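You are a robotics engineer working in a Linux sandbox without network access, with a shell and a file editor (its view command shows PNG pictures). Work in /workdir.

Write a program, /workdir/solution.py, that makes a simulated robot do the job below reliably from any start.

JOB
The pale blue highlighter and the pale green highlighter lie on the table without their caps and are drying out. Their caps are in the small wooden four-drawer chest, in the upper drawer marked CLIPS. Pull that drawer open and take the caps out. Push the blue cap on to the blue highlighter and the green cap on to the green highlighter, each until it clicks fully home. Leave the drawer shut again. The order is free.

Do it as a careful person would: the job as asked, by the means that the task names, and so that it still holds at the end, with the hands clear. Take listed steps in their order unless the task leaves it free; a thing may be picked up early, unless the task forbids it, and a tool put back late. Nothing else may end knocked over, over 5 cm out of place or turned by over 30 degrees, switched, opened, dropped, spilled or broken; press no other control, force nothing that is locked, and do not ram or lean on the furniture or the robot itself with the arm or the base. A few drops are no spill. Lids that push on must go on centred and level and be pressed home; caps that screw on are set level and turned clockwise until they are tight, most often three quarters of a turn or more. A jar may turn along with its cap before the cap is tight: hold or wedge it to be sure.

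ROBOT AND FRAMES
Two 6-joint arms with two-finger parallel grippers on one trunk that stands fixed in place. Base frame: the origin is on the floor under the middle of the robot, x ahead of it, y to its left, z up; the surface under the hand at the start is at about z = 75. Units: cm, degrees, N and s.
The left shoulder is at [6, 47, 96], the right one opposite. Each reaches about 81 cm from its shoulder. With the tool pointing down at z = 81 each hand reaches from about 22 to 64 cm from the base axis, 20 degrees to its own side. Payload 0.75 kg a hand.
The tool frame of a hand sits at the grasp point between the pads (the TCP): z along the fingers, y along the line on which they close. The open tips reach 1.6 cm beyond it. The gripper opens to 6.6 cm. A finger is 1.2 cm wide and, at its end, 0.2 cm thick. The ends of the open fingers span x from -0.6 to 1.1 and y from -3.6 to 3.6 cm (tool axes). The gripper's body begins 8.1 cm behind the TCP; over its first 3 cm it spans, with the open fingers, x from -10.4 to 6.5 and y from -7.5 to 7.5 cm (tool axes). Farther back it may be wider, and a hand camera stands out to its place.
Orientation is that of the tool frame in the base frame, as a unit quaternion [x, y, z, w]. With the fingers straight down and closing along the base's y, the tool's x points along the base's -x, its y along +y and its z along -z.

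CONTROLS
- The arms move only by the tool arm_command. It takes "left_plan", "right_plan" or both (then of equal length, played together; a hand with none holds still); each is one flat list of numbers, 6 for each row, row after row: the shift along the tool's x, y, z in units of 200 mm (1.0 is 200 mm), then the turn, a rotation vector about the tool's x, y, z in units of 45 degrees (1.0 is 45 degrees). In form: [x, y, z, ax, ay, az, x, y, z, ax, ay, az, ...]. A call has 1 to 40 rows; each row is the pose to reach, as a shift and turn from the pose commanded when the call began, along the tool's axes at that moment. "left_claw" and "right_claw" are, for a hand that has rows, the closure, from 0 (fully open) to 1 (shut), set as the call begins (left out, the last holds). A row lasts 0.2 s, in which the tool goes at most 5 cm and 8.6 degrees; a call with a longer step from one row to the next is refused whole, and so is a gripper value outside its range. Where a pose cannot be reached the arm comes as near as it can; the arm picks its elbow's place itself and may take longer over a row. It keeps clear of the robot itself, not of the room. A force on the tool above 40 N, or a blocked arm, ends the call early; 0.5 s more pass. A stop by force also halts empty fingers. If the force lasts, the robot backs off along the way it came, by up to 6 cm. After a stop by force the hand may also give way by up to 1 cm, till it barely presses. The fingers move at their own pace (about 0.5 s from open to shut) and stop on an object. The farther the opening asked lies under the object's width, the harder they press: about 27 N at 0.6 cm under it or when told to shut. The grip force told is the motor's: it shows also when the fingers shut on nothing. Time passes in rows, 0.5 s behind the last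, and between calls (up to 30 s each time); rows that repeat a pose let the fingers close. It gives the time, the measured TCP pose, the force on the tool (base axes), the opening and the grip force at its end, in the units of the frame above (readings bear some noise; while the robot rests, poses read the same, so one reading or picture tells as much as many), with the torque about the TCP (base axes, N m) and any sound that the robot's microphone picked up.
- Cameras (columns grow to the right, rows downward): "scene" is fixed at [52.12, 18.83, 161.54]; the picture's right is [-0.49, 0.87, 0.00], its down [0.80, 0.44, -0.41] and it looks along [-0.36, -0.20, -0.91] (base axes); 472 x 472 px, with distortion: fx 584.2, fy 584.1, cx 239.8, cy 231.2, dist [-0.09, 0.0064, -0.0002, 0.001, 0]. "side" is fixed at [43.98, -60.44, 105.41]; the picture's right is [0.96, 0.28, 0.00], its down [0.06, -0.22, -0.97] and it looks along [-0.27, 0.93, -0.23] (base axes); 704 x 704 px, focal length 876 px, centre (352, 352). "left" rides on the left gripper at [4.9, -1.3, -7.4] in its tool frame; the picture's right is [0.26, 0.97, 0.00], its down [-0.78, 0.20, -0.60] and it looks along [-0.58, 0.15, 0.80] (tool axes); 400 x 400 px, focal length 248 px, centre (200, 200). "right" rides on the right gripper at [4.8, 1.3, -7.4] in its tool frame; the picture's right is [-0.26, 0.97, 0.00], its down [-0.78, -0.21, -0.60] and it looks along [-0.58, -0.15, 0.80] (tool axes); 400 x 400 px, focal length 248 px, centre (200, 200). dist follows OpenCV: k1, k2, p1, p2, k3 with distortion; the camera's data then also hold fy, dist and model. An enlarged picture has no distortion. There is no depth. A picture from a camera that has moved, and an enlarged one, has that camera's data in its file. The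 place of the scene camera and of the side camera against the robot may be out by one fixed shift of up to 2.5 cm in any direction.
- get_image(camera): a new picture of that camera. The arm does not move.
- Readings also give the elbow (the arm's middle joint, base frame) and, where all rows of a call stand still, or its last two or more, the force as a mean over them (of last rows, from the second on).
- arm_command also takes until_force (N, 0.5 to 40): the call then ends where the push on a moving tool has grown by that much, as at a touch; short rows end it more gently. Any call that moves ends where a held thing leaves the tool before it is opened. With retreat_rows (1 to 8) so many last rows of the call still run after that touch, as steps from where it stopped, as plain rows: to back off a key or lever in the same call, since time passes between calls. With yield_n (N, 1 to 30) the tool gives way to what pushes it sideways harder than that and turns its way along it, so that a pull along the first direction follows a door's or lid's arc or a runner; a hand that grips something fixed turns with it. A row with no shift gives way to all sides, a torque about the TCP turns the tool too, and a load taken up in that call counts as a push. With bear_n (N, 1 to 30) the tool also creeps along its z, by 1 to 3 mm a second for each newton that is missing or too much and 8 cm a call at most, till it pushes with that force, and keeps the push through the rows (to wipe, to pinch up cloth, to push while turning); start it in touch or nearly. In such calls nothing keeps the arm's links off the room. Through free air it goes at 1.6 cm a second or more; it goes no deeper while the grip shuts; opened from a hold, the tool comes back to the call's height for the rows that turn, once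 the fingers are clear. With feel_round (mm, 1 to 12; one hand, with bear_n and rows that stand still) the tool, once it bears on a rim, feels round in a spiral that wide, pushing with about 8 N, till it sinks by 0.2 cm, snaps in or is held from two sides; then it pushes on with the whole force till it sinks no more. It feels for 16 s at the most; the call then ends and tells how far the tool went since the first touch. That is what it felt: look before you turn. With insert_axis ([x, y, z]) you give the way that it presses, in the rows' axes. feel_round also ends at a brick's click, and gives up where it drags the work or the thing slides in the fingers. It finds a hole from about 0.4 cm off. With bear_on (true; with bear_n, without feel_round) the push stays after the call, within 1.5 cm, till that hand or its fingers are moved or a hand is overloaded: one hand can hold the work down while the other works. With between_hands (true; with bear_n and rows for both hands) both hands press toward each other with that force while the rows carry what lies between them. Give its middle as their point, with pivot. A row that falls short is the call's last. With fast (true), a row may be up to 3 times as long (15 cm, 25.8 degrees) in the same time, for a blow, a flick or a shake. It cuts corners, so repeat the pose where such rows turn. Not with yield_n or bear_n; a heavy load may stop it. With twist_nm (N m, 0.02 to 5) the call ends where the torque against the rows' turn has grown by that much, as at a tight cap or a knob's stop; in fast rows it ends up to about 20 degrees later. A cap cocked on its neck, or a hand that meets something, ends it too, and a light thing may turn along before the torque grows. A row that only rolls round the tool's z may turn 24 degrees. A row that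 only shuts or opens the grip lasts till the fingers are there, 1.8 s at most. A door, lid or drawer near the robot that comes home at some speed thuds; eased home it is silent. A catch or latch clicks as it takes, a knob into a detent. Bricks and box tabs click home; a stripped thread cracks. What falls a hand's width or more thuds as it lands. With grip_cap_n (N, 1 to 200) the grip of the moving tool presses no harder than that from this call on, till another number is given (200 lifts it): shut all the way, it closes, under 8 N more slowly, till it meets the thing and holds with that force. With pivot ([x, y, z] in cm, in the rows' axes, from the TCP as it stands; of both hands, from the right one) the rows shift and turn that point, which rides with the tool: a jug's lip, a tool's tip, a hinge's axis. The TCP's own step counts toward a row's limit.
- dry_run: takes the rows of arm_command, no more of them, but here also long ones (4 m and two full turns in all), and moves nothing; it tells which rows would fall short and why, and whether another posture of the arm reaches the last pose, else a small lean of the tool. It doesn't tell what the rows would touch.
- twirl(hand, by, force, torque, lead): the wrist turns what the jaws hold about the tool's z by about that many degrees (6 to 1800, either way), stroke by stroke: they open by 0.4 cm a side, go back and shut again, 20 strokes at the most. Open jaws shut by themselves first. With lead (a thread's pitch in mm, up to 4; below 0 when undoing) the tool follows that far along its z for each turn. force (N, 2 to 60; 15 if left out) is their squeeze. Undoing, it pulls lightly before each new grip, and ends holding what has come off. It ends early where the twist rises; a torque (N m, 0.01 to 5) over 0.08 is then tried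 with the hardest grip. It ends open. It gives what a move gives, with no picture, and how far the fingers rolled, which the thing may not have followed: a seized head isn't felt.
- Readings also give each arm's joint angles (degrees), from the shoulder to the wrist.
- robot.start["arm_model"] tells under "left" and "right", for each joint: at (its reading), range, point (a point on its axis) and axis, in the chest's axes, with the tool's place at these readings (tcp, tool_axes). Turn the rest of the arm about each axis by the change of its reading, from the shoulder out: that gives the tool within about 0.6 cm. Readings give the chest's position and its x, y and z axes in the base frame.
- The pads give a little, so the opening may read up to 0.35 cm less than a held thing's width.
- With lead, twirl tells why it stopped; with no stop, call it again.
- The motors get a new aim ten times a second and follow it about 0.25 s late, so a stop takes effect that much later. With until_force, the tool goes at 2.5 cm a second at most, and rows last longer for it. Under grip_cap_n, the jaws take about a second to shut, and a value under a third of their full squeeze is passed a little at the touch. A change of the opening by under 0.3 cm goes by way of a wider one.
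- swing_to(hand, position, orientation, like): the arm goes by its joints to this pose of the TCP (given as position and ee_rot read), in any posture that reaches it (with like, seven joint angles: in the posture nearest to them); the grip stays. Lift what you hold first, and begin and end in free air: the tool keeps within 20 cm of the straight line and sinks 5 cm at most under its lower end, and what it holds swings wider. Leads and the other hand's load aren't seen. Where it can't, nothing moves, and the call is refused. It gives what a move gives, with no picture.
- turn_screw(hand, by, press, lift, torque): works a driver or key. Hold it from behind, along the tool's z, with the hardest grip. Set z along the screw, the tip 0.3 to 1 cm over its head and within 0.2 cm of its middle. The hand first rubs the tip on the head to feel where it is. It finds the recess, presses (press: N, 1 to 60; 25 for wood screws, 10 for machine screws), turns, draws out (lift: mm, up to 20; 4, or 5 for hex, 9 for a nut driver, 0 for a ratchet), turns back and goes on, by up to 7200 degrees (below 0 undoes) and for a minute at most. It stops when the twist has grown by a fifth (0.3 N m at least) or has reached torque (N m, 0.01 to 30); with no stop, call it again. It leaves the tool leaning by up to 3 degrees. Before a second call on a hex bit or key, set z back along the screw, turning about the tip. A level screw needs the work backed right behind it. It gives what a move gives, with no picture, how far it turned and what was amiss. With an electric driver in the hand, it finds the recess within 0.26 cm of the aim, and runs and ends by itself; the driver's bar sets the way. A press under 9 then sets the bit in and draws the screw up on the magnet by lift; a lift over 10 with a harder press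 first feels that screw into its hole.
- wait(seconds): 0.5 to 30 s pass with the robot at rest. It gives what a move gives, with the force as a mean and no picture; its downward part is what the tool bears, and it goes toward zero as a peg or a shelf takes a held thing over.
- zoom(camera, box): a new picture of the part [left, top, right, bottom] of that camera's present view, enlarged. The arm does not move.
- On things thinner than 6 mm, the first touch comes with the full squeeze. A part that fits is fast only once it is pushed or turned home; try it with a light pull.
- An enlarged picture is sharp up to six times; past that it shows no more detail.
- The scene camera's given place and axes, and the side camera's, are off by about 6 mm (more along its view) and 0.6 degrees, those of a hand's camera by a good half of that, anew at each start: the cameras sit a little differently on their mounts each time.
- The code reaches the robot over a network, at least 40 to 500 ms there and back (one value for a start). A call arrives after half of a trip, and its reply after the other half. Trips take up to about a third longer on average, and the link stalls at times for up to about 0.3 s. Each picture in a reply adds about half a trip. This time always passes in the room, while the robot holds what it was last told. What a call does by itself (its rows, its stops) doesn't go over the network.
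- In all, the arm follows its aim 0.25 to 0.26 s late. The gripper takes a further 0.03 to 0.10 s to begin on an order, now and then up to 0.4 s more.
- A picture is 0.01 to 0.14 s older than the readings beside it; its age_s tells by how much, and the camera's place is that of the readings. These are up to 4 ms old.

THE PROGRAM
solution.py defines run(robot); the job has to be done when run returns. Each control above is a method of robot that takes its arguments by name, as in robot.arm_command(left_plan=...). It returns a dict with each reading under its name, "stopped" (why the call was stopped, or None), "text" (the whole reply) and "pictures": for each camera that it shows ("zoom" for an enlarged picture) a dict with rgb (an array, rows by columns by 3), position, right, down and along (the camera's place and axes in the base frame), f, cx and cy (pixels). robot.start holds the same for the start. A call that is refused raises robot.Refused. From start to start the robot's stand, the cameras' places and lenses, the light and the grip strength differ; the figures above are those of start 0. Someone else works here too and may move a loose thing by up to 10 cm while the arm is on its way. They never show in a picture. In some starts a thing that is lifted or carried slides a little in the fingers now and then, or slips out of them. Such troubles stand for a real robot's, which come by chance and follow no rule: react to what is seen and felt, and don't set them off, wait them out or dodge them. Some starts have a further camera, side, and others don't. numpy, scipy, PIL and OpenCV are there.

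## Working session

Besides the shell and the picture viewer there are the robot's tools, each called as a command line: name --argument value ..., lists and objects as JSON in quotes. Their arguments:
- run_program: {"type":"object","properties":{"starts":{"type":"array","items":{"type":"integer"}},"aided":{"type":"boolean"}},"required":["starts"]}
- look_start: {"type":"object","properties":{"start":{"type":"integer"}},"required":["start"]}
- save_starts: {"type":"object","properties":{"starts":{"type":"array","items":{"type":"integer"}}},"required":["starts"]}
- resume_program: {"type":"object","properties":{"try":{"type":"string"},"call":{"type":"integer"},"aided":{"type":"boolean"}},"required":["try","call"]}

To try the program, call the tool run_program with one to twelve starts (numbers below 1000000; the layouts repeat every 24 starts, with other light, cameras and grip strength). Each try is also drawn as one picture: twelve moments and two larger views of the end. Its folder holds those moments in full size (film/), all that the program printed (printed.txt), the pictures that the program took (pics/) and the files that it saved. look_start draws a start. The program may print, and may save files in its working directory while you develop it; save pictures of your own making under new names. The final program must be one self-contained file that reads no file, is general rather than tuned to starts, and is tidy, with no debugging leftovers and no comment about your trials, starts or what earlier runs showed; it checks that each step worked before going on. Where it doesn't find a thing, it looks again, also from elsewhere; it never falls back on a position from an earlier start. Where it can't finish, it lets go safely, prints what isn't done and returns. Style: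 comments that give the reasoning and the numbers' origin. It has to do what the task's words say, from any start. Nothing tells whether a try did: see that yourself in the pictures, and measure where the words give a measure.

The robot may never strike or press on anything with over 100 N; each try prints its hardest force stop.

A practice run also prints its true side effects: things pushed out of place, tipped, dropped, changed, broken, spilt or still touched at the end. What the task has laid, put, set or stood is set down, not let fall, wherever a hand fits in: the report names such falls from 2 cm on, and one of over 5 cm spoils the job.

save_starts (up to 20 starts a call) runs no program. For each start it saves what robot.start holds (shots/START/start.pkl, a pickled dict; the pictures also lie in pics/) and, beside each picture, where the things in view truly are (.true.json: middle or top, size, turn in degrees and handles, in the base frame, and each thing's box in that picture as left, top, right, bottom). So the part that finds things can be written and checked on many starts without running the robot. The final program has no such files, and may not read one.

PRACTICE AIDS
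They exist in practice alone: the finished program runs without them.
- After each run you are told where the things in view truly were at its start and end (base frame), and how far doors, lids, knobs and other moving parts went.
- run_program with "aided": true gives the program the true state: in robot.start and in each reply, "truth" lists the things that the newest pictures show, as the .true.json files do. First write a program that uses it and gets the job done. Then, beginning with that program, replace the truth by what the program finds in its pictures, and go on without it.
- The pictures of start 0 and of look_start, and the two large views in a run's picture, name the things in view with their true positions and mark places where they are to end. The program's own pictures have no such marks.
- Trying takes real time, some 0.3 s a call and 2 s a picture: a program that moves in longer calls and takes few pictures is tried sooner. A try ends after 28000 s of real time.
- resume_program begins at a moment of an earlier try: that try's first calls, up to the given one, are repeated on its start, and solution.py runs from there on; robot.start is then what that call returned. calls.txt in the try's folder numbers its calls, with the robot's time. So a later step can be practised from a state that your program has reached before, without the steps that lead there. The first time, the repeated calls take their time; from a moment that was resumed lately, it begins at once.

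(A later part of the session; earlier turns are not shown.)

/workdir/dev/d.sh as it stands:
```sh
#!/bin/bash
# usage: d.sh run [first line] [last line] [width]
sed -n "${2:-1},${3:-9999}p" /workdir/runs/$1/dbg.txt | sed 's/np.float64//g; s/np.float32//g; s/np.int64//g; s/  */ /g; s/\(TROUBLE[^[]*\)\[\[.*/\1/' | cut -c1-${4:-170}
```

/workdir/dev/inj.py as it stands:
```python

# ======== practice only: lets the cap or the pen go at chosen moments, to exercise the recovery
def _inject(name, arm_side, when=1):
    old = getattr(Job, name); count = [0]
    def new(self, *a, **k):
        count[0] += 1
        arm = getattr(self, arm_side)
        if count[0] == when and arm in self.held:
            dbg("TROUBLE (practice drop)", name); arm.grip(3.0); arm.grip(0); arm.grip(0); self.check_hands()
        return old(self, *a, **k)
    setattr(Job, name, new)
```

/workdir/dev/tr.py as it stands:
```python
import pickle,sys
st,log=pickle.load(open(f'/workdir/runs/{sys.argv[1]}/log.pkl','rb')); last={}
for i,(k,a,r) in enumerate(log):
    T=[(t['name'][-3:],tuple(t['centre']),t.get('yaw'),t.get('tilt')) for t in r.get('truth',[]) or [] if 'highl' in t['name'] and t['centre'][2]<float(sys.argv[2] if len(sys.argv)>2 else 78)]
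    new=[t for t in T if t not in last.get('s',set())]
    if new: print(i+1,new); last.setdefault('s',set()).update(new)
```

```bash
cd /workdir/dev && grep -h "realign" ../runs/028_*/dbg.txt | sed 's/  */ /g' | awk '{s=$(NF-3); if (s<0.85) print}' | cut -c1-130 | head -30; echo; n=$(grep -n "practice" ../runs/028_start2/dbg.txt | cut -d: -f1); ./d.sh 028_start2 1 400 130 | grep "table \|TROUBLE\|grip \|meet\|put \|station\|examine" | head -60;  python3 tr.py 028_start2 77 | cut -c1-130 | head -12
```

```text
[48 t=66] realign [ 1.76 -2.7 -1.38] [ 0.26 -0.24 0.09] 0.52 31 -0.12 -0.17
[56 t=78] realign [ 1.68 -2.92 -1.47] [ 0. -0.11 -0.02] 0.62 26 -0.12 -0.18
[229 t=396] realign [ 0.54 -2.69 -1.41] [ 0. 0. -0.] 0.0 0 nan -0.15
[48 t=69] realign [ 1.85 -3.97 -2.46] [0.26 0.5 1. ] 0.62 65 0.06 0.07
[56 t=83] realign [ 1.85 -3.96 -2.48] [ 0.16 -0.04 -0.55] 0.58 59 0.06 0.08
[64 t=97] realign [ 1.84 -3.94 -2.51] [0.27 0.59 1.29] 0.73 63 0.06 0.07
[64 t=97] realign [ 1.84 -3.94 -2.51] [-0.16 -0.53 -0.14] 0.67 21 -0.05 -0.18
[239 t=410] realign [ 1.42 -1.67 0. ] [ 0.19 0.11 -0.02] 0.13 30 0.04 0.02
[307 t=539] realign [-0.74 -2.81 -2.16] [-0.4 -0.22 0.11] 0.37 41 0.05 0.01
[151 t=221] realign [-0.24 -0.06 0.01] [-0.02 -0.06 -0.08] 0.79 19 0.03 0.04
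[251 t=371] realign [-0.12 -0.48 -0.04] [-0. 0. -0.] 0.0 0 nan 0.05
[271 t=396] realign [-0.37 -0.42 -0.02] [-0. 0. 0.] 0.0 0 nan 0.07

[45 t=61] table right 4 False [36.01 -6.42 75.81] [ 0.02 1. -0. ] 0.91 45 0.07
[45 t=61] table right 4 False [46.55 -6.99 75.81] [ 0.06 1. -0. ] 0.98 46 -0.18
[45 t=61] grip right (((0.0), (30.0), (0.0)), (0.71)) 3.4
[48 t=69] TROUBLE things no longer lie as they were seen 
[53 t=76] table right 4 False [36.16 -6.58 75.84] [ 0.03 1. -0. ] 0.93 46 0.08
[53 t=76] table right 4 False [46.71 -7.16 75.88] [ 0.07 1. -0. ] 0.98 49 -0.18
[53 t=76] grip right (((0.0), (30.0), (0.0)), (0.71)) 3.4
[56 t=83] TROUBLE things no longer lie as they were seen 
[61 t=89] table right 4 False [36.17 -6.5 75.86] [ 0.03 1. -0. ] 0.93 46 0.07
[61 t=89] table right 4 False [46.72 -7.07 75.98] [ 0.07 1. -0. ] 0.98 49 -0.18
[61 t=89] grip right (((0.0), (30.0), (0.0)), (0.71)) 3.4
[84 t=120] examine [ 0.04 -0.04 -0.17] [-0.01 -0.03 1. ] -90 [0.96 0.96 0.58 0.58 0.49 0.53 0.48 0.46 0.96]
[84 t=120] grip left (((180.0), (15.0), (-14.0)), (0.69)) 2.9
[101 t=145] meet [ -7. -31. 13. 10. 35. 4.]
[107 t=162] TROUBLE (practice drop) greet
[110 t=171] TROUBLE it slipped out of the left hand 
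[120 t=192] put 1.7999999999999998 [ 0.1 0.05 1.19 0.77 -0.21 -0.32]
[126 t=200] table right 4 False [35.11 -7.29 75.61] [-0.19 0.98 -0. ] 0.95 41 0.05
[126 t=200] table right 4 False [45.55 -7.36 75.51] [0.09 1. 0.01] 1.0 40 -0.13
[129 t=206] table right 1 False [36.77 -6.47 75.7 ] [ 0.14 -0.99 0.01] 0.77 61 0.04
[129 t=206] table right 1 True [38.7 -5.87 76.83] [0. 0. 1.] 0.85 13 0.08
[130 t=206] examine [-0.26 -0.17 -0.31] [-0.02 0. 1. ] 133 [0.46 0.38 0.33 0.32 0.48 0.33 0.32 0.33 0.35]
[133 t=212] table right 4 False [35.5 -6.86 75.85] [-0.25 0.97 0.01] 0.91 46 0.09
[133 t=212] table right 4 False [46.45 -7.03 75.82] [ 0.06 1. -0. ] 0.98 46 -0.17
[136 t=219] table right 4 False [46.66 -6.76 75.95] [0.02 1. 0.01] 0.94 47 -0.15
[166 t=275] table left 4 False [46.91 -7.69 75.38] [0.02 1. 0.03] 1.0 20 -0.07
[166 t=275] table left 4 False [37.23 -9.42 75.74] [-0.19 0.98 -0. ] 0.71 17 0.01
[172 t=285] TROUBLE the blue cap was not found 
[177 t=293] table right 4 False [35.63 -7.01 75.81] [-0.25 0.97 0.01] 0.91 45 0.09
[177 t=293] table right 4 False [46.66 -7.12 75.9 ] [ 0.07 1. -0. ] 0.96 49 -0.17
[177 t=293] table right 1 True [37.65 -5.86 76.88] [0. 0. 1.] 0.71 14 0.09
[180 t=300] table right 4 False [35.29 -7.44 75.58] [-0.19 0.98 0. ] 1.0 45 0.05
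[183 t=306] table right 1 False [47.61 -8.38 75.86] [-0.12 -0.99 -0. ] 0.83 63 -0.12
[183 t=306] table right 1 False [36.94 -6.34 75.91] [-0.15 0.99 0. ] 0.79 63 0.03
[183 t=306] table right 1 True [38.84 -5.81 76.76] [ 0. -0. 1.] 0.79 14 0.07
[186 t=313] table right 4 False [46.69 -6.76 75.86] [0.01 1. 0. ] 0.94 47 -0.15
[235 t=402] table left 4 False [46.93 -7.62 75.39] [0.02 1. 0.03] 1.0 21 -0.09
[235 t=402] table left 1 True [37.11 -8.48 76.78] [-0. -0. 1.] 0.85 13 0.02
[235 t=402] table left 1 True [37.55 -5.92 75.56] [-0.78 0.63 -0.01] 0.79 14 0.05
[236 t=402] examine [-0.38 1.78 1.07] [0.03 0.01 1. ] 150 [0.62 0.65 0.69 0.59 0.67 0.62 0.66 0.54 0.73]
[236 t=402] grip left (((0.0), (20.0), (0.0)), (0.43)) 3.4
[239 t=410] TROUBLE things no longer lie as they were seen 
[245 t=420] table right 4 False [47.78 -6.9 76.06] [0.11 0.99 0.01] 0.93 56 -0.16
[245 t=420] table right 1 False [36.95 -6.39 75.9 ] [ 0.15 -0.99 0. ] 0.77 65 0.03
[245 t=420] table right 1 True [38.85 -5.75 76.78] [ 0. -0. 1.] 0.8 15 0.07
[248 t=426] table right 4 False [35.56 -6.94 75.79] [-0.25 0.97 0.01] 0.87 46 0.09
[248 t=426] table right 4 False [46.6 -7.08 75.8 ] [ 0.07 1. -0. ] 0.96 47 -0.18
[251 t=434] table right 4 False [35.25 -7.38 75.64] [-0.18 0.98 0. ] 1.0 46 0.05
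[254 t=440] table right 4 False [46.67 -6.77 75.84] [0.02 1. 0. ] 0.89 47 -0.15
[303 t=528] table left 4 False [46.89 -7.49 75.59] [0.02 1. 0.03] 0.95 22 -0.09
[303 t=528] table left 1 True [36.55 -5.41 76.7 ] [-0. -0. 1.] 0.79 14 0.01
[303 t=528] table left 1 True [ 37.7 -11.57 75.23] [ 0.22 -0.97 -0.01] 0.82 11 0.01
[304 t=528] examine [ 0.43 -1.18 -1.45] [ 0.18 -0.98 -0.01] 11 [0.68 0.57 0.72 0.64 0.62 0.66 0.37 0.49]
[304 t=528] grip right (((0.0), (20.0), (20.0)), (0.43)) 2.9
[307 t=539] TROUBLE things no longer lie as they were seen 
[312 t=550] table right 4 False [47.91 -6.74 75.91] [ 0.12 0.99 -0.01] 0.94 54 -0.17
[312 t=550] table right 1 False [37.03 -6.36 75.93] [ 0.15 -0.99 -0. ] 0.78 64 0.03
[312 t=550] table right 1 True [38.93 -5.71 76.79] [0. 0. 1.] 0.73 15 0.07
[315 t=557] table right 4 False [35.61 -7.01 75.79] [-0.26 0.97 0.01] 0.87 45 0.09
[315 t=557] table right 4 False [46.71 -6.49 75.81] [ 0.06 1. -0. ] 0.96 49 -0.18
1 [('ter', (38.0, -9.3, 75.6), -90.0, 90), ('ter', (48.0, -9.3, 75.6), -90.0, 90)]
78 [('ter', (38.1, -9.4, 75.6), -178.0, 90)]
108 [('cap', (38.5, -7.8, 75.6), 160.0, 90)]
118 [('ter', (37.9, -9.5, 76.7), -158.0, 89), ('cap', (38.5, -7.8, 75.6), -28.0, 90)]
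119 [('ter', (38.0, -9.3, 76.7), -149.0, 89), ('cap', (38.5, -7.8, 75.6), -19.0, 90)]
120 [('ter', (38.1, -9.2, 76.7), -144.0, 88), ('cap', (38.5, -7.8, 75.6), -82.0, 90)]
121 [('ter', (38.2, -9.1, 76.7), -144.0, 88), ('cap', (38.5, -7.8, 75.6), 47.0, 90)]
122 [('ter', (38.2, -9.3, 76.6), -132.0, 79), ('cap', (38.6, -7.8, 75.6), -148.0, 90)]
123 [('ter', (37.9, -9.7, 76.5), -134.0, 80), ('cap', (38.5, -8.0, 75.6), 46.0, 90)]
124 [('ter', (37.8, -9.7, 76.5), -134.0, 81), ('cap', (38.5, -8.0, 75.6), 41.0, 90)]
604 [('ter', (48.3, -9.5, 75.7), -176.0, 90)]
605 [('ter', (37.8, -9.7, 76.4), -133.0, 81), ('cap', (38.5, -8.0, 75.6), 35.0, 90)]
```

```bash
cd /workdir/dev && for s in 4 13; do n=$(grep -n "practice" ../runs/028_start$s/dbg.txt | cut -d: -f1); ./d.sh 028_start$s $n 400 150 | grep "table \|TROUBLE\|grip \|meet\|put \|station\|examine\|slid" | head -$((s==4?18:34)); python3 tr.py 028_start$s 77 | grep cap | cut -c1-130 | head -3; done
```

```text
[88 t=116] TROUBLE (practice drop) greet
[91 t=125] TROUBLE it slipped out of the left hand 
[102 t=144] put 2.4 [ 0.32 0.28 -0.02 0.59 -0.13 -0.33]
[108 t=152] table right 4 False [34.11 -7.61 75.94] [ 0.02 1. -0.01] 1.0 46 0.08
[108 t=152] table right 1 True [37.2 5.13 76.84] [ 0. -0. 1.] 0.8 15 -0.01
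[108 t=152] table right 1 True [30.68 7.92 76.77] [-0. -0. 1.] 0.73 15 0.05
[111 t=158] table right 4 False [34.41 -8.33 75.96] [ 0.01 1. -0. ] 0.98 49 0.06
[114 t=163] table right 4 False [43.84 -8.46 75.97] [ 0. 1. -0.] 0.96 49 -0.15
[114 t=163] table right 4 False [34.34 -8.08 75.7 ] [0.01 1. 0. ] 1.0 45 0.03
[114 t=163] table right 1 True [30.91 7.61 76.77] [-0.01 -0.01 1. ] 0.85 20 0.08
[115 t=163] examine [-0.04 0.03 0.57] [-0.02 -0.02 1. ] 132 [0.44 0.5 0.36 0.45 0.32 0.44 0.41 0.5 0.45]
[118 t=169] table right 4 False [43.96 -8.65 75.85] [0. 1. 0.01] 1.0 47 -0.13
[140 t=208] slid [10.87 -0.3 -0.14 0.75 0.55 0.8 ] 1.18
[148 t=219] table left 4 False [33.23 -7.48 75.55] [0.06 1. 0.03] 1.0 19 0.05
[148 t=219] table left 4 False [42.52 -8.74 75.6 ] [0.02 1. 0.04] 1.0 19 -0.06
[148 t=219] table left 1 True [30.05 8.14 75.57] [-0.59 0.81 0.01] 1.0 18 0.08
[148 t=219] table left 1 True [48.32 18.56 75.68] [ 0.1 0.99 -0. ] 0.83 24 -0.18
[149 t=219] examine [ 0.04 -0.36 -0.77] [ 0.59 -0.81 -0.01] 67 [0.77 0.75 0.66 0.7 0.94 0.75 0.66 0.78]
89 [('cap', (29.6, 7.3, 75.6), 100.0, 90)]
324 [('ter', (42.9, -9.7, 76.1), -42.0, 87), ('cap', (42.9, -4.4, 76.4), 95.0, 87)]
325 [('ter', (42.9, -9.6, 75.8), -38.0, 88), ('cap', (43.0, -4.3, 76.0), 91.0, 88)]
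[105 t=146] TROUBLE (practice drop) greet
[108 t=154] TROUBLE it slipped out of the left hand 
[119 t=174] put 2.4 [ 0.29 0.23 0.16 0.62 -0.41 -0.16]
[125 t=182] table right 4 False [ 31.38 -11.83 75.95] [-0.04 1. -0.01] 1.0 46 0.1
[128 t=187] table right 4 False [ 32.01 -11.46 75.96] [-0.08 1. 0. ] 0.93 46 0.11
[128 t=187] table right 4 False [ 41.99 -12.23 75.83] [ 0.06 1. -0.01] 0.94 47 -0.17
[131 t=194] table right 4 False [ 42.77 -12.54 75.99] [0.09 1. 0.01] 0.96 54 -0.14
[131 t=194] table right 4 False [ 32.89 -11.56 76.09] [-0.02 1. 0.01] 0.94 47 0.07
[134 t=202] table right 4 False [ 42.27 -11.08 75.92] [ 0.04 1. -0. ] 0.96 47 -0.15
[154 t=242] slid [10.88 -0.21 0.01 -0.28 0.72 -0.3 ] 1.43
[162 t=256] table left 1 True [24.29 8.22 75.8 ] [-0.51 0.86 -0.01] 1.0 22 0.08
[162 t=256] table left 4 False [ 32.38 -13.82 75.72] [-0.07 1. -0.01] 1.0 17 0.05
[162 t=256] table left 4 False [ 41.85 -11.65 75.86] [ 0.02 1. -0.01] 0.81 21 -0.1
[162 t=256] table left 1 True [47.56 12.11 75.68] [ 0.03 -1. 0.01] 0.82 22 -0.14
[163 t=256] examine [-0.02 -0.15 -0.23] [ 0.51 -0.86 0. ] 10 [0.69 0.6 0.66 0.73 0.79 0.79 0.66 0.64]
[163 t=256] grip left (((180.0), (30.0), (0.0)), (0.5)) 3.4
[163 t=256] TROUBLE there is no room for the fingers 
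[168 t=279] table right 4 False [ 31.42 -11.82 76. ] [-0.04 1. -0.01] 1.0 46 0.03
[172 t=287] table left 1 True [24.36 8.26 75.83] [-0.53 0.85 -0.01] 1.0 22 0.07
[172 t=287] table left 4 False [ 32.51 -13.45 75.87] [-0.06 1. -0.02] 1.0 18 0.02
[173 t=287] examine [-0.02 -0.09 -0.17] [ 0.51 -0.86 -0. ] 2 [0.66 0.61 0.53 0.74 0.95 0.81 0.68 0.63]
[173 t=287] grip left (((180.0), (30.0), (0.0)), (0.37)) 3.4
[173 t=287] TROUBLE there is no room for the fingers 
[178 t=312] table right 4 False [ 31.42 -11.75 76. ] [-0.04 1. -0.01] 1.0 46 0.03
[182 t=320] table left 1 True [24.3 8.18 75.85] [ 0.5 -0.86 0.01] 1.0 22 nan
[182 t=320] table left 4 False [ 32.42 -13.56 75.84] [-0.06 1. -0.03] 1.0 18 0.03
[185 t=325] table left 1 True [24.24 7.45 75.72] [-0.5 0.87 -0.01] 1.0 15 0.11
[186 t=325] examine [0.05 0.33 0.4 ] [ 0.51 -0.86 0.01] -110 [0.67 0.64 0.67 0.64 0.86 0.64 0.65 0.58]
[186 t=325] grip left (((180.0), (30.0), (0.0)), (0.75)) 3.4
[186 t=325] grip right (((0.0), (20.0), (0.0)), (0.81)) 3.4
[186 t=325] station [-10.04 -23.99 1.08] [-0.01 1. 0.01]
[218 t=371] put 2.4 [ 0.09 -0.02 -0.04 -0.11 -0.1 0.31]
[225 t=388] table right 4 False [ 42.78 -12.54 76.15] [0.09 1. 0.02] 0.94 54 -0.15
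[225 t=388] table right 4 False [ 32.92 -11.55 76.15] [-0.03 1. 0.01] 0.92 49 0.08
106 [('cap', (25.1, 7.9, 75.6), -59.0, 90)]
207 [('cap', (24.8, 7.7, 75.6), -149.0, 90)]
215 [('cap', (27.7, -11.5, 76.5), -142.0, 89)]
```

```bash
cd /workdir/dev; ls; wc -l p*.py hooks.py inj.py; cat mk.sh; cat p0_geom.py p1_fit.py
```

```text
bak
bak2
crop.py
d.sh
e1.py
e10.py
e2.py
e3.py
e4.py
e5.py
e6.py
e7.py
e8.py
e9.py
ed.py
g1.py
g2.py
g3.py
g4.py
g5.py
geo.py
hooks.py
inj.py
kin.py
lib0.py
mk.sh
mont.py
off.py
old_p6_a.py
old_p6_b.py
old_p6_c.py
p0_geom.py
p1_fit.py
p2_shapes.py
p3_arm.py
p4_find.py
p5_plan.py
p6_task.py
rp.py
s.sh
shapefit.py
t1.py
t10.py
t11.py
t12.py
t13.py
t14.py
t15.py
t16.py
t17.py
t18.py
t19.py
t2.py
t20.py
t21.py
t22.py
t23.py
t24.py
t25.py
t26.py
t27.py
t28.py
t29.py
t3.py
t30.py
t31.py
t32.py
t33.py
t34.py
t35.py
t36.py
t4.py
t5.py
t6.py
t7.py
t8.py
t9.py
tr.py
viz.py
   67 p0_geom.py
  276 p1_fit.py
   57 p2_shapes.py
  231 p3_arm.py
  211 p4_find.py
  100 p5_plan.py
  776 p6_task.py
   65 hooks.py
   11 inj.py
 1794 total
#!/bin/bash
cd /workdir/dev; cat p0_geom.py p1_fit.py p2_shapes.py p3_arm.py p4_find.py p5_plan.py p6_task.py hooks.py inj.py > ../solution.py; for l in "$@"; do echo "$l" >> ../solution.py; done; python3 -m py_compile ../solution.py && wc -l ../solution.py
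import copy

import cv2
import numpy as np
from scipy.ndimage import gaussian_filter1d, map_coordinates
from scipy.spatial import ConvexHull
from scipy.spatial.transform import Rotation

X, Y, Z = np.eye(3)


# ---------------------------------------------------------------- poses (4 x 4 matrices; cm, degrees)

def turn(vector):
    return Rotation.from_rotvec(vector, degrees=True).as_matrix()


def turn_vector(matrix):
    return Rotation.from_matrix(matrix).as_rotvec(degrees=True)


def unit(vector):
    return np.asarray(vector, float) / np.linalg.norm(vector)


def angle(a, b):
    return np.degrees(np.arccos(np.clip(unit(a) @ unit(b), -1, 1)))


def pose(position=(0, 0, 0), axes=np.eye(3)):
    result = np.eye(4)
    result[:3, :3], result[:3, 3] = axes, position
    return result


def inverse(frame):
    return pose(-frame[:3, :3].T @ frame[:3, 3], frame[:3, :3].T)


def carry(frame, points):
    """Points given in the frame, in the axes that the frame itself is given in."""
    return np.asarray(points, float) @ frame[:3, :3].T + frame[:3, 3]


def moved(frame, shift, rotation=(0, 0, 0)):
    """The frame shifted, and turned about its own origin, both along the outer axes."""
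    return pose(frame[:3, 3] + shift, turn(rotation) @ frame[:3, :3])


def nudged(frame, step):
    """The frame shifted by step[:3] and turned by step[3:6] along its own axes."""
    return frame @ pose(step[:3], turn(step[3:6]))


def difference(goal, frame):
    """The shift and the turn, as one vector of six, with which moved() takes the frame to the goal."""
    return np.r_[goal[:3, 3] - frame[:3, 3], turn_vector(goal[:3, :3] @ frame[:3, :3].T)]


def heading(vector):
    return np.degrees(np.arctan2(vector[1], vector[0]))


def hand_axes(yaw, lean):
    """Fingers down and closing along y, then leant with the tips forward, then turned about the vertical."""
    return turn(Z * yaw) @ turn(-Y * lean) @ np.diag([-1.0, 1.0, -1.0])


# ---------------------------------------------------------------- pictures and the fit of shapes to their edges

class Picture:
    """A picture with its camera; .frame has the columns right, down, along and place."""

    def __init__(self, data):
        u, _, v = np.linalg.svd(np.column_stack([data["right"], data["down"], data["along"]]))
        self.frame = pose(data["position"], u @ v)
        self.f, self.centre = data["f"], np.array([data["cx"], data["cy"]])
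        self.k1 = data["dist"][0] if "dist" in data else 0.0
        self.rgb = np.asarray(data["rgb"], np.float32)
        self.size = len(self.rgb)
        self.hidden = []  # convex solids that hide what lies behind them, in the frame's outer axes

    def without(self, solids):
        result = copy.copy(self)
        result.hidden = self.hidden + list(solids)
        return result

    def project(self, points):
        local = (np.asarray(points, float) - self.frame[:3, 3]) @ self.frame[:3, :3]
        flat = local[..., :2] / np.maximum(local[..., 2:], 0.5)
        if self.k1:
            flat = flat * (1 + self.k1 * np.minimum((flat ** 2).sum(-1, keepdims=True), 1.0))
        return flat * self.f + self.centre

    def ray(self, pixel):
        return unit(self.frame[:3, :3] @ np.r_[(np.asarray(pixel) - self.centre) / self.f, 1.0])

    def inside(self, pixels, margin=0):
        return ((pixels > margin) & (pixels < self.size - margin)).all(-1)

    def mask(self, solids, grow=0):
        result = np.zeros((self.size, self.size), np.uint8)
        for solid in solids:
            hull = cv2.convexHull(np.round((self.project(solid) - 0.5) * 8).astype(np.int32))
            cv2.fillConvexPoly(result, hull, 1, shift=3)
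        kernel = cv2.getStructuringElement(cv2.MORPH_ELLIPSE, (2 * abs(grow) + 1,) * 2)
        return (cv2.dilate if grow > 0 else cv2.erode)(result, kernel) > 0

    def resample(self, image, points):
        """What the image (of this picture's size) shows at a grid of points in space; 0 outside it."""
        pixels = (self.project(points) - 0.5).astype(np.float32)
        return cv2.remap(image.astype(np.float32), pixels[..., 0], pixels[..., 1], cv2.INTER_LINEAR)


def sample(image, pixels, order=1):
    return map_coordinates(image, [pixels[..., 1] - 0.5, pixels[..., 0] - 0.5], order=order, mode="nearest")


def outline(picture, solids, frame, spacing=4.0):
    """Points on the outline of convex solids given in the frame, with their outward normals in the picture."""
    hulls = []
    for solid in solids:
        pixels = picture.project(carry(frame, solid))
        order = cv2.convexHull(pixels.astype(np.float32), returnPoints=False).ravel()
        side = np.roll(pixels[order], -1, 0) - pixels[order]
        length = np.linalg.norm(side, axis=1) + 1e-9
        hulls.append((solid[order], pixels[order], np.c_[side[:, 1], -side[:, 0]] / length[:, None], length))
    points, normals = [], []
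    for corners, _, normal, length in hulls:
        ends = np.cumsum(length)
        along = np.arange(spacing / 2, ends[-1], max(spacing, ends[-1] / 600))
        k = np.searchsorted(ends, along)
        share = 1 - (ends[k] - along) / length[k]
        local = corners[k] + share[:, None] * (np.roll(corners, -1, 0)[k] - corners[k])
        pixels = picture.project(carry(frame, local))
        free = np.ones(len(k), bool)
        for other, other_pixels, other_normal, _ in hulls:
            if other is not corners:
                free &= ((pixels[:, None] - other_pixels) * other_normal).sum(-1).max(1) > 1.5
        points.append(local[free])
        normals.append(normal[k][free])
    return np.vstack(points), np.vstack(normals)


def wireframe(picture, solids, frame, spacing=4.0):
    """Like outline, but with the visible creases between facets too."""
    camera = carry(inverse(frame), picture.frame[:3, 3])
    hulls, ends = [ConvexHull(solid) for solid in solids], []
    for hull in hulls:
        facet, corner = np.nonzero(hull.neighbors > np.arange(len(hull.neighbors))[:, None])
        pair = hull.equations[[facet, hull.neighbors[facet, corner]]]
        facing = (pair @ np.r_[camera, 1] > 0).sum(0)
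        shown = (facing == 1) | (facing == 2) & ((pair[0, :, :3] * pair[1, :, :3]).sum(1) < 0.87)  # 30 degrees
        ends.append(hull.points[hull.simplices[facet[:, None], (corner[:, None] + (1, 2)) % 3]][shown])
    ends = np.vstack(ends)
    side = np.diff(picture.project(carry(frame, ends)), axis=1)[:, 0]
    length = np.linalg.norm(side, axis=1) + 1e-9
    total = np.cumsum(length)
    along = np.arange(spacing / 2, total[-1], max(spacing, total[-1] / 1200))
    k = np.searchsorted(total, along)
    points = ends[k, 1] + ((total[k] - along) / length[k])[:, None] * (ends[k, 0] - ends[k, 1])
    free = np.ones(len(k), bool)
    for hull in hulls:  # a point is hidden if its line of sight enters a solid, taken a hair smaller, before it
        near, far = (carry(pose(), at) @ hull.equations[:, :3].T + hull.equations[:, 3] + 0.01 for at in (camera, points))
        share = near / np.where(near == far, 1e-9, near - far)
        free &= np.where(near > far, share, 0).max(1) > np.where(near <= far, share, 1).min(1).clip(max=1)
    return points[free], (side[:, ::-1] * (1, -1) / length[:, None])[k][free]


class Sight:
    """A shape in one picture, where a measure drawn from the colours falls off across the shape's outline."""

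    lines = staticmethod(outline)

    def __init__(self, picture, solids, measure, contrast, margin=3):
        self.picture, self.solids, self.contrast = picture, solids, contrast
        self.image = measure(cv2.GaussianBlur(picture.rgb, (0, 0), 0.8))
        self.blocked = picture.mask(picture.hidden, margin)

    def fall(self, lines, side):
        """How steeply the measure falls along lines of points half a pixel apart, averaged to both sides."""
        profile = sum(sample(self.image, lines + k * side) for k in (-1, 0, 1)) / 3
        return -2 * gaussian_filter1d(profile, 1.5, axis=1, order=1, mode="nearest")

    def edges(self, frame, reach):
        """The shape's points in view, their normals, where the steepest fall near each lies, and if it is clear."""
        points, normals = self.lines(self.picture, self.solids, frame)
        pixels = self.picture.project(carry(frame, points))
        keep = self.picture.inside(pixels, 3) & ~sample(self.blocked, pixels, 0)
        points, normals, pixels = points[keep], normals[keep], pixels[keep]
        steps = np.arange(-reach - 2, reach + 2.01, 0.5)
        line = pixels[:, None] + steps[:, None] * normals[:, None]
        fall = self.fall(line, normals[:, None, ::-1] * (1.5, -1.5))
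        fall[sample(self.blocked, line, 0) | ~self.picture.inside(line, 1)] = 0
        peak = (fall >= np.roll(fall, 1, 1)) & (fall >= np.roll(fall, -1, 1)) & (np.abs(steps) <= reach)
        score = fall * peak * (1 - 0.5 * (steps / reach) ** 2)
        best, rows = np.clip(score.argmax(1), 1, len(steps) - 2), np.arange(len(points))
        before, top, after = (fall[rows, best + k] for k in (-1, 0, 1))
        offset = steps[best] + np.clip(0.25 * (before - after) / np.minimum(before - 2 * top + after, -1e-9), -0.5, 0.5)
        return points, normals, pixels + offset[:, None] * normals, (score[rows, best] > 0) & (top > self.contrast)

    def evidence(self, pixels, normals, blur):
        """How much each pixel looks like an edge with that normal, give or take blur pixels."""
        across = normals * max(2.5, blur)
        return np.clip(sample(self.image, pixels - across, 0) - sample(self.image, pixels + across, 0), 0, 20 * self.contrast)

    def scores(self, frame, shifts, step):
        """How well the shape fits in the frame after each of the shifts, which are step apart."""
        points, normals = self.lines(self.picture, self.solids, frame, 7.0)
        pixels = self.picture.project(carry(frame, points) + shifts[:, None])
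        evidence = self.evidence(pixels, normals, 0.8 * step * self.picture.f / np.linalg.norm((frame - self.picture.frame)[:3, 3]))
        return (evidence * (self.picture.inside(pixels) & ~sample(self.blocked, pixels, 0))).mean(-1)

    def sweep(self, guesses, axes, reach, step):
        """The guesses, best first, each shifted along the axes by up to reach (three numbers) to where it fits best."""
        shifts = grid(reach, step) @ axes.T
        scores = np.array([self.scores(guess, shifts, min(step)) for guess in guesses])
        return [moved(guesses[k], shifts[scores[k].argmax()]) for k in np.argsort(-scores.max(1))]


class CloseSight(Sight):
    """A shape so near that its facets show. A shaded facet may be darker than what is behind it, and a crease stronger
    than the outline beside it; so all edges are modelled, and any change of colour across them counts."""

    lines = staticmethod(wireframe)

    def __init__(self, picture, solids):
        super().__init__(picture, solids, lambda rgb: np.stack([brightness(rgb), 1.5 * coolness(rgb)]), 0.012)
        self.blocked |= cv2.erode((picture.rgb.min(-1) > 240).astype(np.uint8), np.ones((9, 9))) > 0  # overexposed
        self.maps = {}

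    def fall(self, lines, side):
        profiles = [sum(sample(image, lines + k * side) for k in (-1, 0, 1)) / 3 for image in self.image]
        return 2 * np.linalg.norm(gaussian_filter1d(np.array(profiles), 1.5, axis=2, order=1, mode="nearest"), axis=0)

    def evidence(self, pixels, normals, blur):
        size = int(np.clip(round(blur), 1, 6))
        if size not in self.maps:  # for each of 12 directions: the edges that face that way, weak ones nearly as strong
            down, right = np.gradient([cv2.GaussianBlur(image, (0, 0), 0.8) for image in self.image], axis=(1, 2))
            whole = np.sqrt((right ** 2 + down ** 2).sum(0)) + 1e-9
            parts = [np.linalg.norm(right * np.cos(way) + down * np.sin(way), axis=0) for way in np.arange(12) * np.pi / 12]
            self.maps[size] = np.array([cv2.GaussianBlur(cv2.dilate(((part / whole) ** 8 * whole ** 2 / (whole ** 2 + 0.025 ** 2)).astype(np.float32),
                                                                    np.ones((size // 2 * 2 + 1,) * 2)), (0, 0), size / 2) for part in parts])
        column, row = np.clip(pixels, 0, self.picture.size - 1).astype(int).transpose(2, 0, 1)
        return self.maps[size][np.round(np.arctan2(normals[:, 1], normals[:, 0]) * 12 / np.pi).astype(int) % 12, row, column] - 0.15


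def toward(picture, point):
    """Axes across and along the line of sight to the point."""
    ray = unit(point - picture.frame[:3, 3])
    across = unit(np.cross(picture.frame[:3, 1], ray))
    return np.column_stack([across, np.cross(ray, across), ray])


def grid(reach, step):
    return box(*(np.arange(-(far // near), far // near + 1) * near for far, near in zip(reach, step)))


def leant(frame, reach, step):
    """The frame turned about its own axes in all ways, by up to reach (three numbers)."""
    return [nudged(frame, np.r_[0, 0, 0, lean]) for lean in grid(reach, [step] * 3)]


def rivals(shifts, scores, count):
    """The best-scoring shifts that lie over 0.8 cm apart in their first two numbers, that is, across the view."""
    for _ in range(count):
        best = shifts[scores.argmax()]
        yield best
        scores = np.where(np.linalg.norm((shifts - best)[:, :2], axis=1) < 0.8, -np.inf, scores)


def best_of(fits, enough):
    """The fit with the most points for it over those against it; or the first that is good enough and well in view."""
    tried = []
    for fit in fits:
        tried.append(fit)
        if fit.overall > enough and fit.seen.sum() > 0.7 * tried[0].seen.sum():
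            return fit
    return max(tried, key=lambda fit: fit.seen.sum() * (fit.overall - 0.4))


class Fit:
    """Finds the numbers x that lay shapes on their edges.

    place(x) gives one frame for each sight; spread is how far each number is expected to lie from 0. For each
    sight .seen counts its outline points in view and .share tells which part of them has an edge within 1.5 px.
    """

    EDGE_NOISE = 2.0  # px; well over one point's scatter, since neighbours along an edge err together

    def __init__(self, sights, place, spread, reaches, start=None):
        spread = np.asarray(spread, float)
        x = np.zeros(len(spread)) if start is None else np.array(start, float)
        for reach in reaches:
            edges = [sight.edges(frame, reach) for sight, frame in zip(sights, place(x))]

            def misses(values):
                return np.concatenate([((sight.picture.project(carry(frame, points)) - found) * normals).sum(1)
                                       for sight, frame, (points, normals, found, _) in zip(sights, place(values), edges)])

            clear = np.concatenate([edge[3] for edge in edges])
            miss = misses(x)
            slope = np.column_stack([(misses(x + step) - miss) / 1e-3 for step in np.diag(spread * 1e-3)])
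            step = np.zeros(len(x))
            for width in np.geomspace(1.5 * reach, max(1.0, reach / 4), 6):
                weight = clear / (1 + ((miss + slope @ step) / width) ** 2) ** 2 / max(self.EDGE_NOISE, reach / 2) ** 2
                normal = slope.T @ (weight[:, None] * slope) + np.eye(len(x))
                step = -np.linalg.solve(normal, slope.T @ (weight * miss) + x / spread)
            x = x + step * spread
        good = np.split(clear & (np.abs(misses(x)) < 1.5), np.cumsum([len(edge[0]) for edge in edges])[:-1])
        self.x, self.frames = x, place(x)
        self.seen = np.array([len(part) for part in good])
        self.share = np.array([part.sum() / max(len(part), 1) for part in good])
        self.overall = self.share @ self.seen / max(self.seen.sum(), 1)


def brightness(rgb):
    return np.log(rgb.mean(-1) + 12)


def darkness(rgb):
    return -brightness(rgb)


def blueness(rgb):
    """Wood and brass reflect little blue, so paper and pale plastic stand out against them in it."""
    return np.log(rgb[..., 2] + 12)


def woodness(rgb):
    """Red less blue, against the brightness round about: a ratio pixel by pixel would shift blurred edges."""
    return (rgb[..., 0] - rgb[..., 2]) / cv2.GaussianBlur(rgb[..., 0] + rgb[..., 2] + 20, (0, 0), 8)


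def coolness(rgb):
    """Pale blue and pale green against wood, however each is shaded."""
    return np.log((rgb[..., 1] + rgb[..., 2]) / 2 + 8) - np.log(rgb[..., 0] + 8)


def narrowing(picture, point, slack):
    """Reaches for a fit, in px: from what a slack of so many cm comes to at that point, down to 3."""
    widest = max(slack * picture.f / np.linalg.norm(point - picture.frame[:3, 3]), 3)
    return np.r_[np.geomspace(widest, 3, 6), 3]
```

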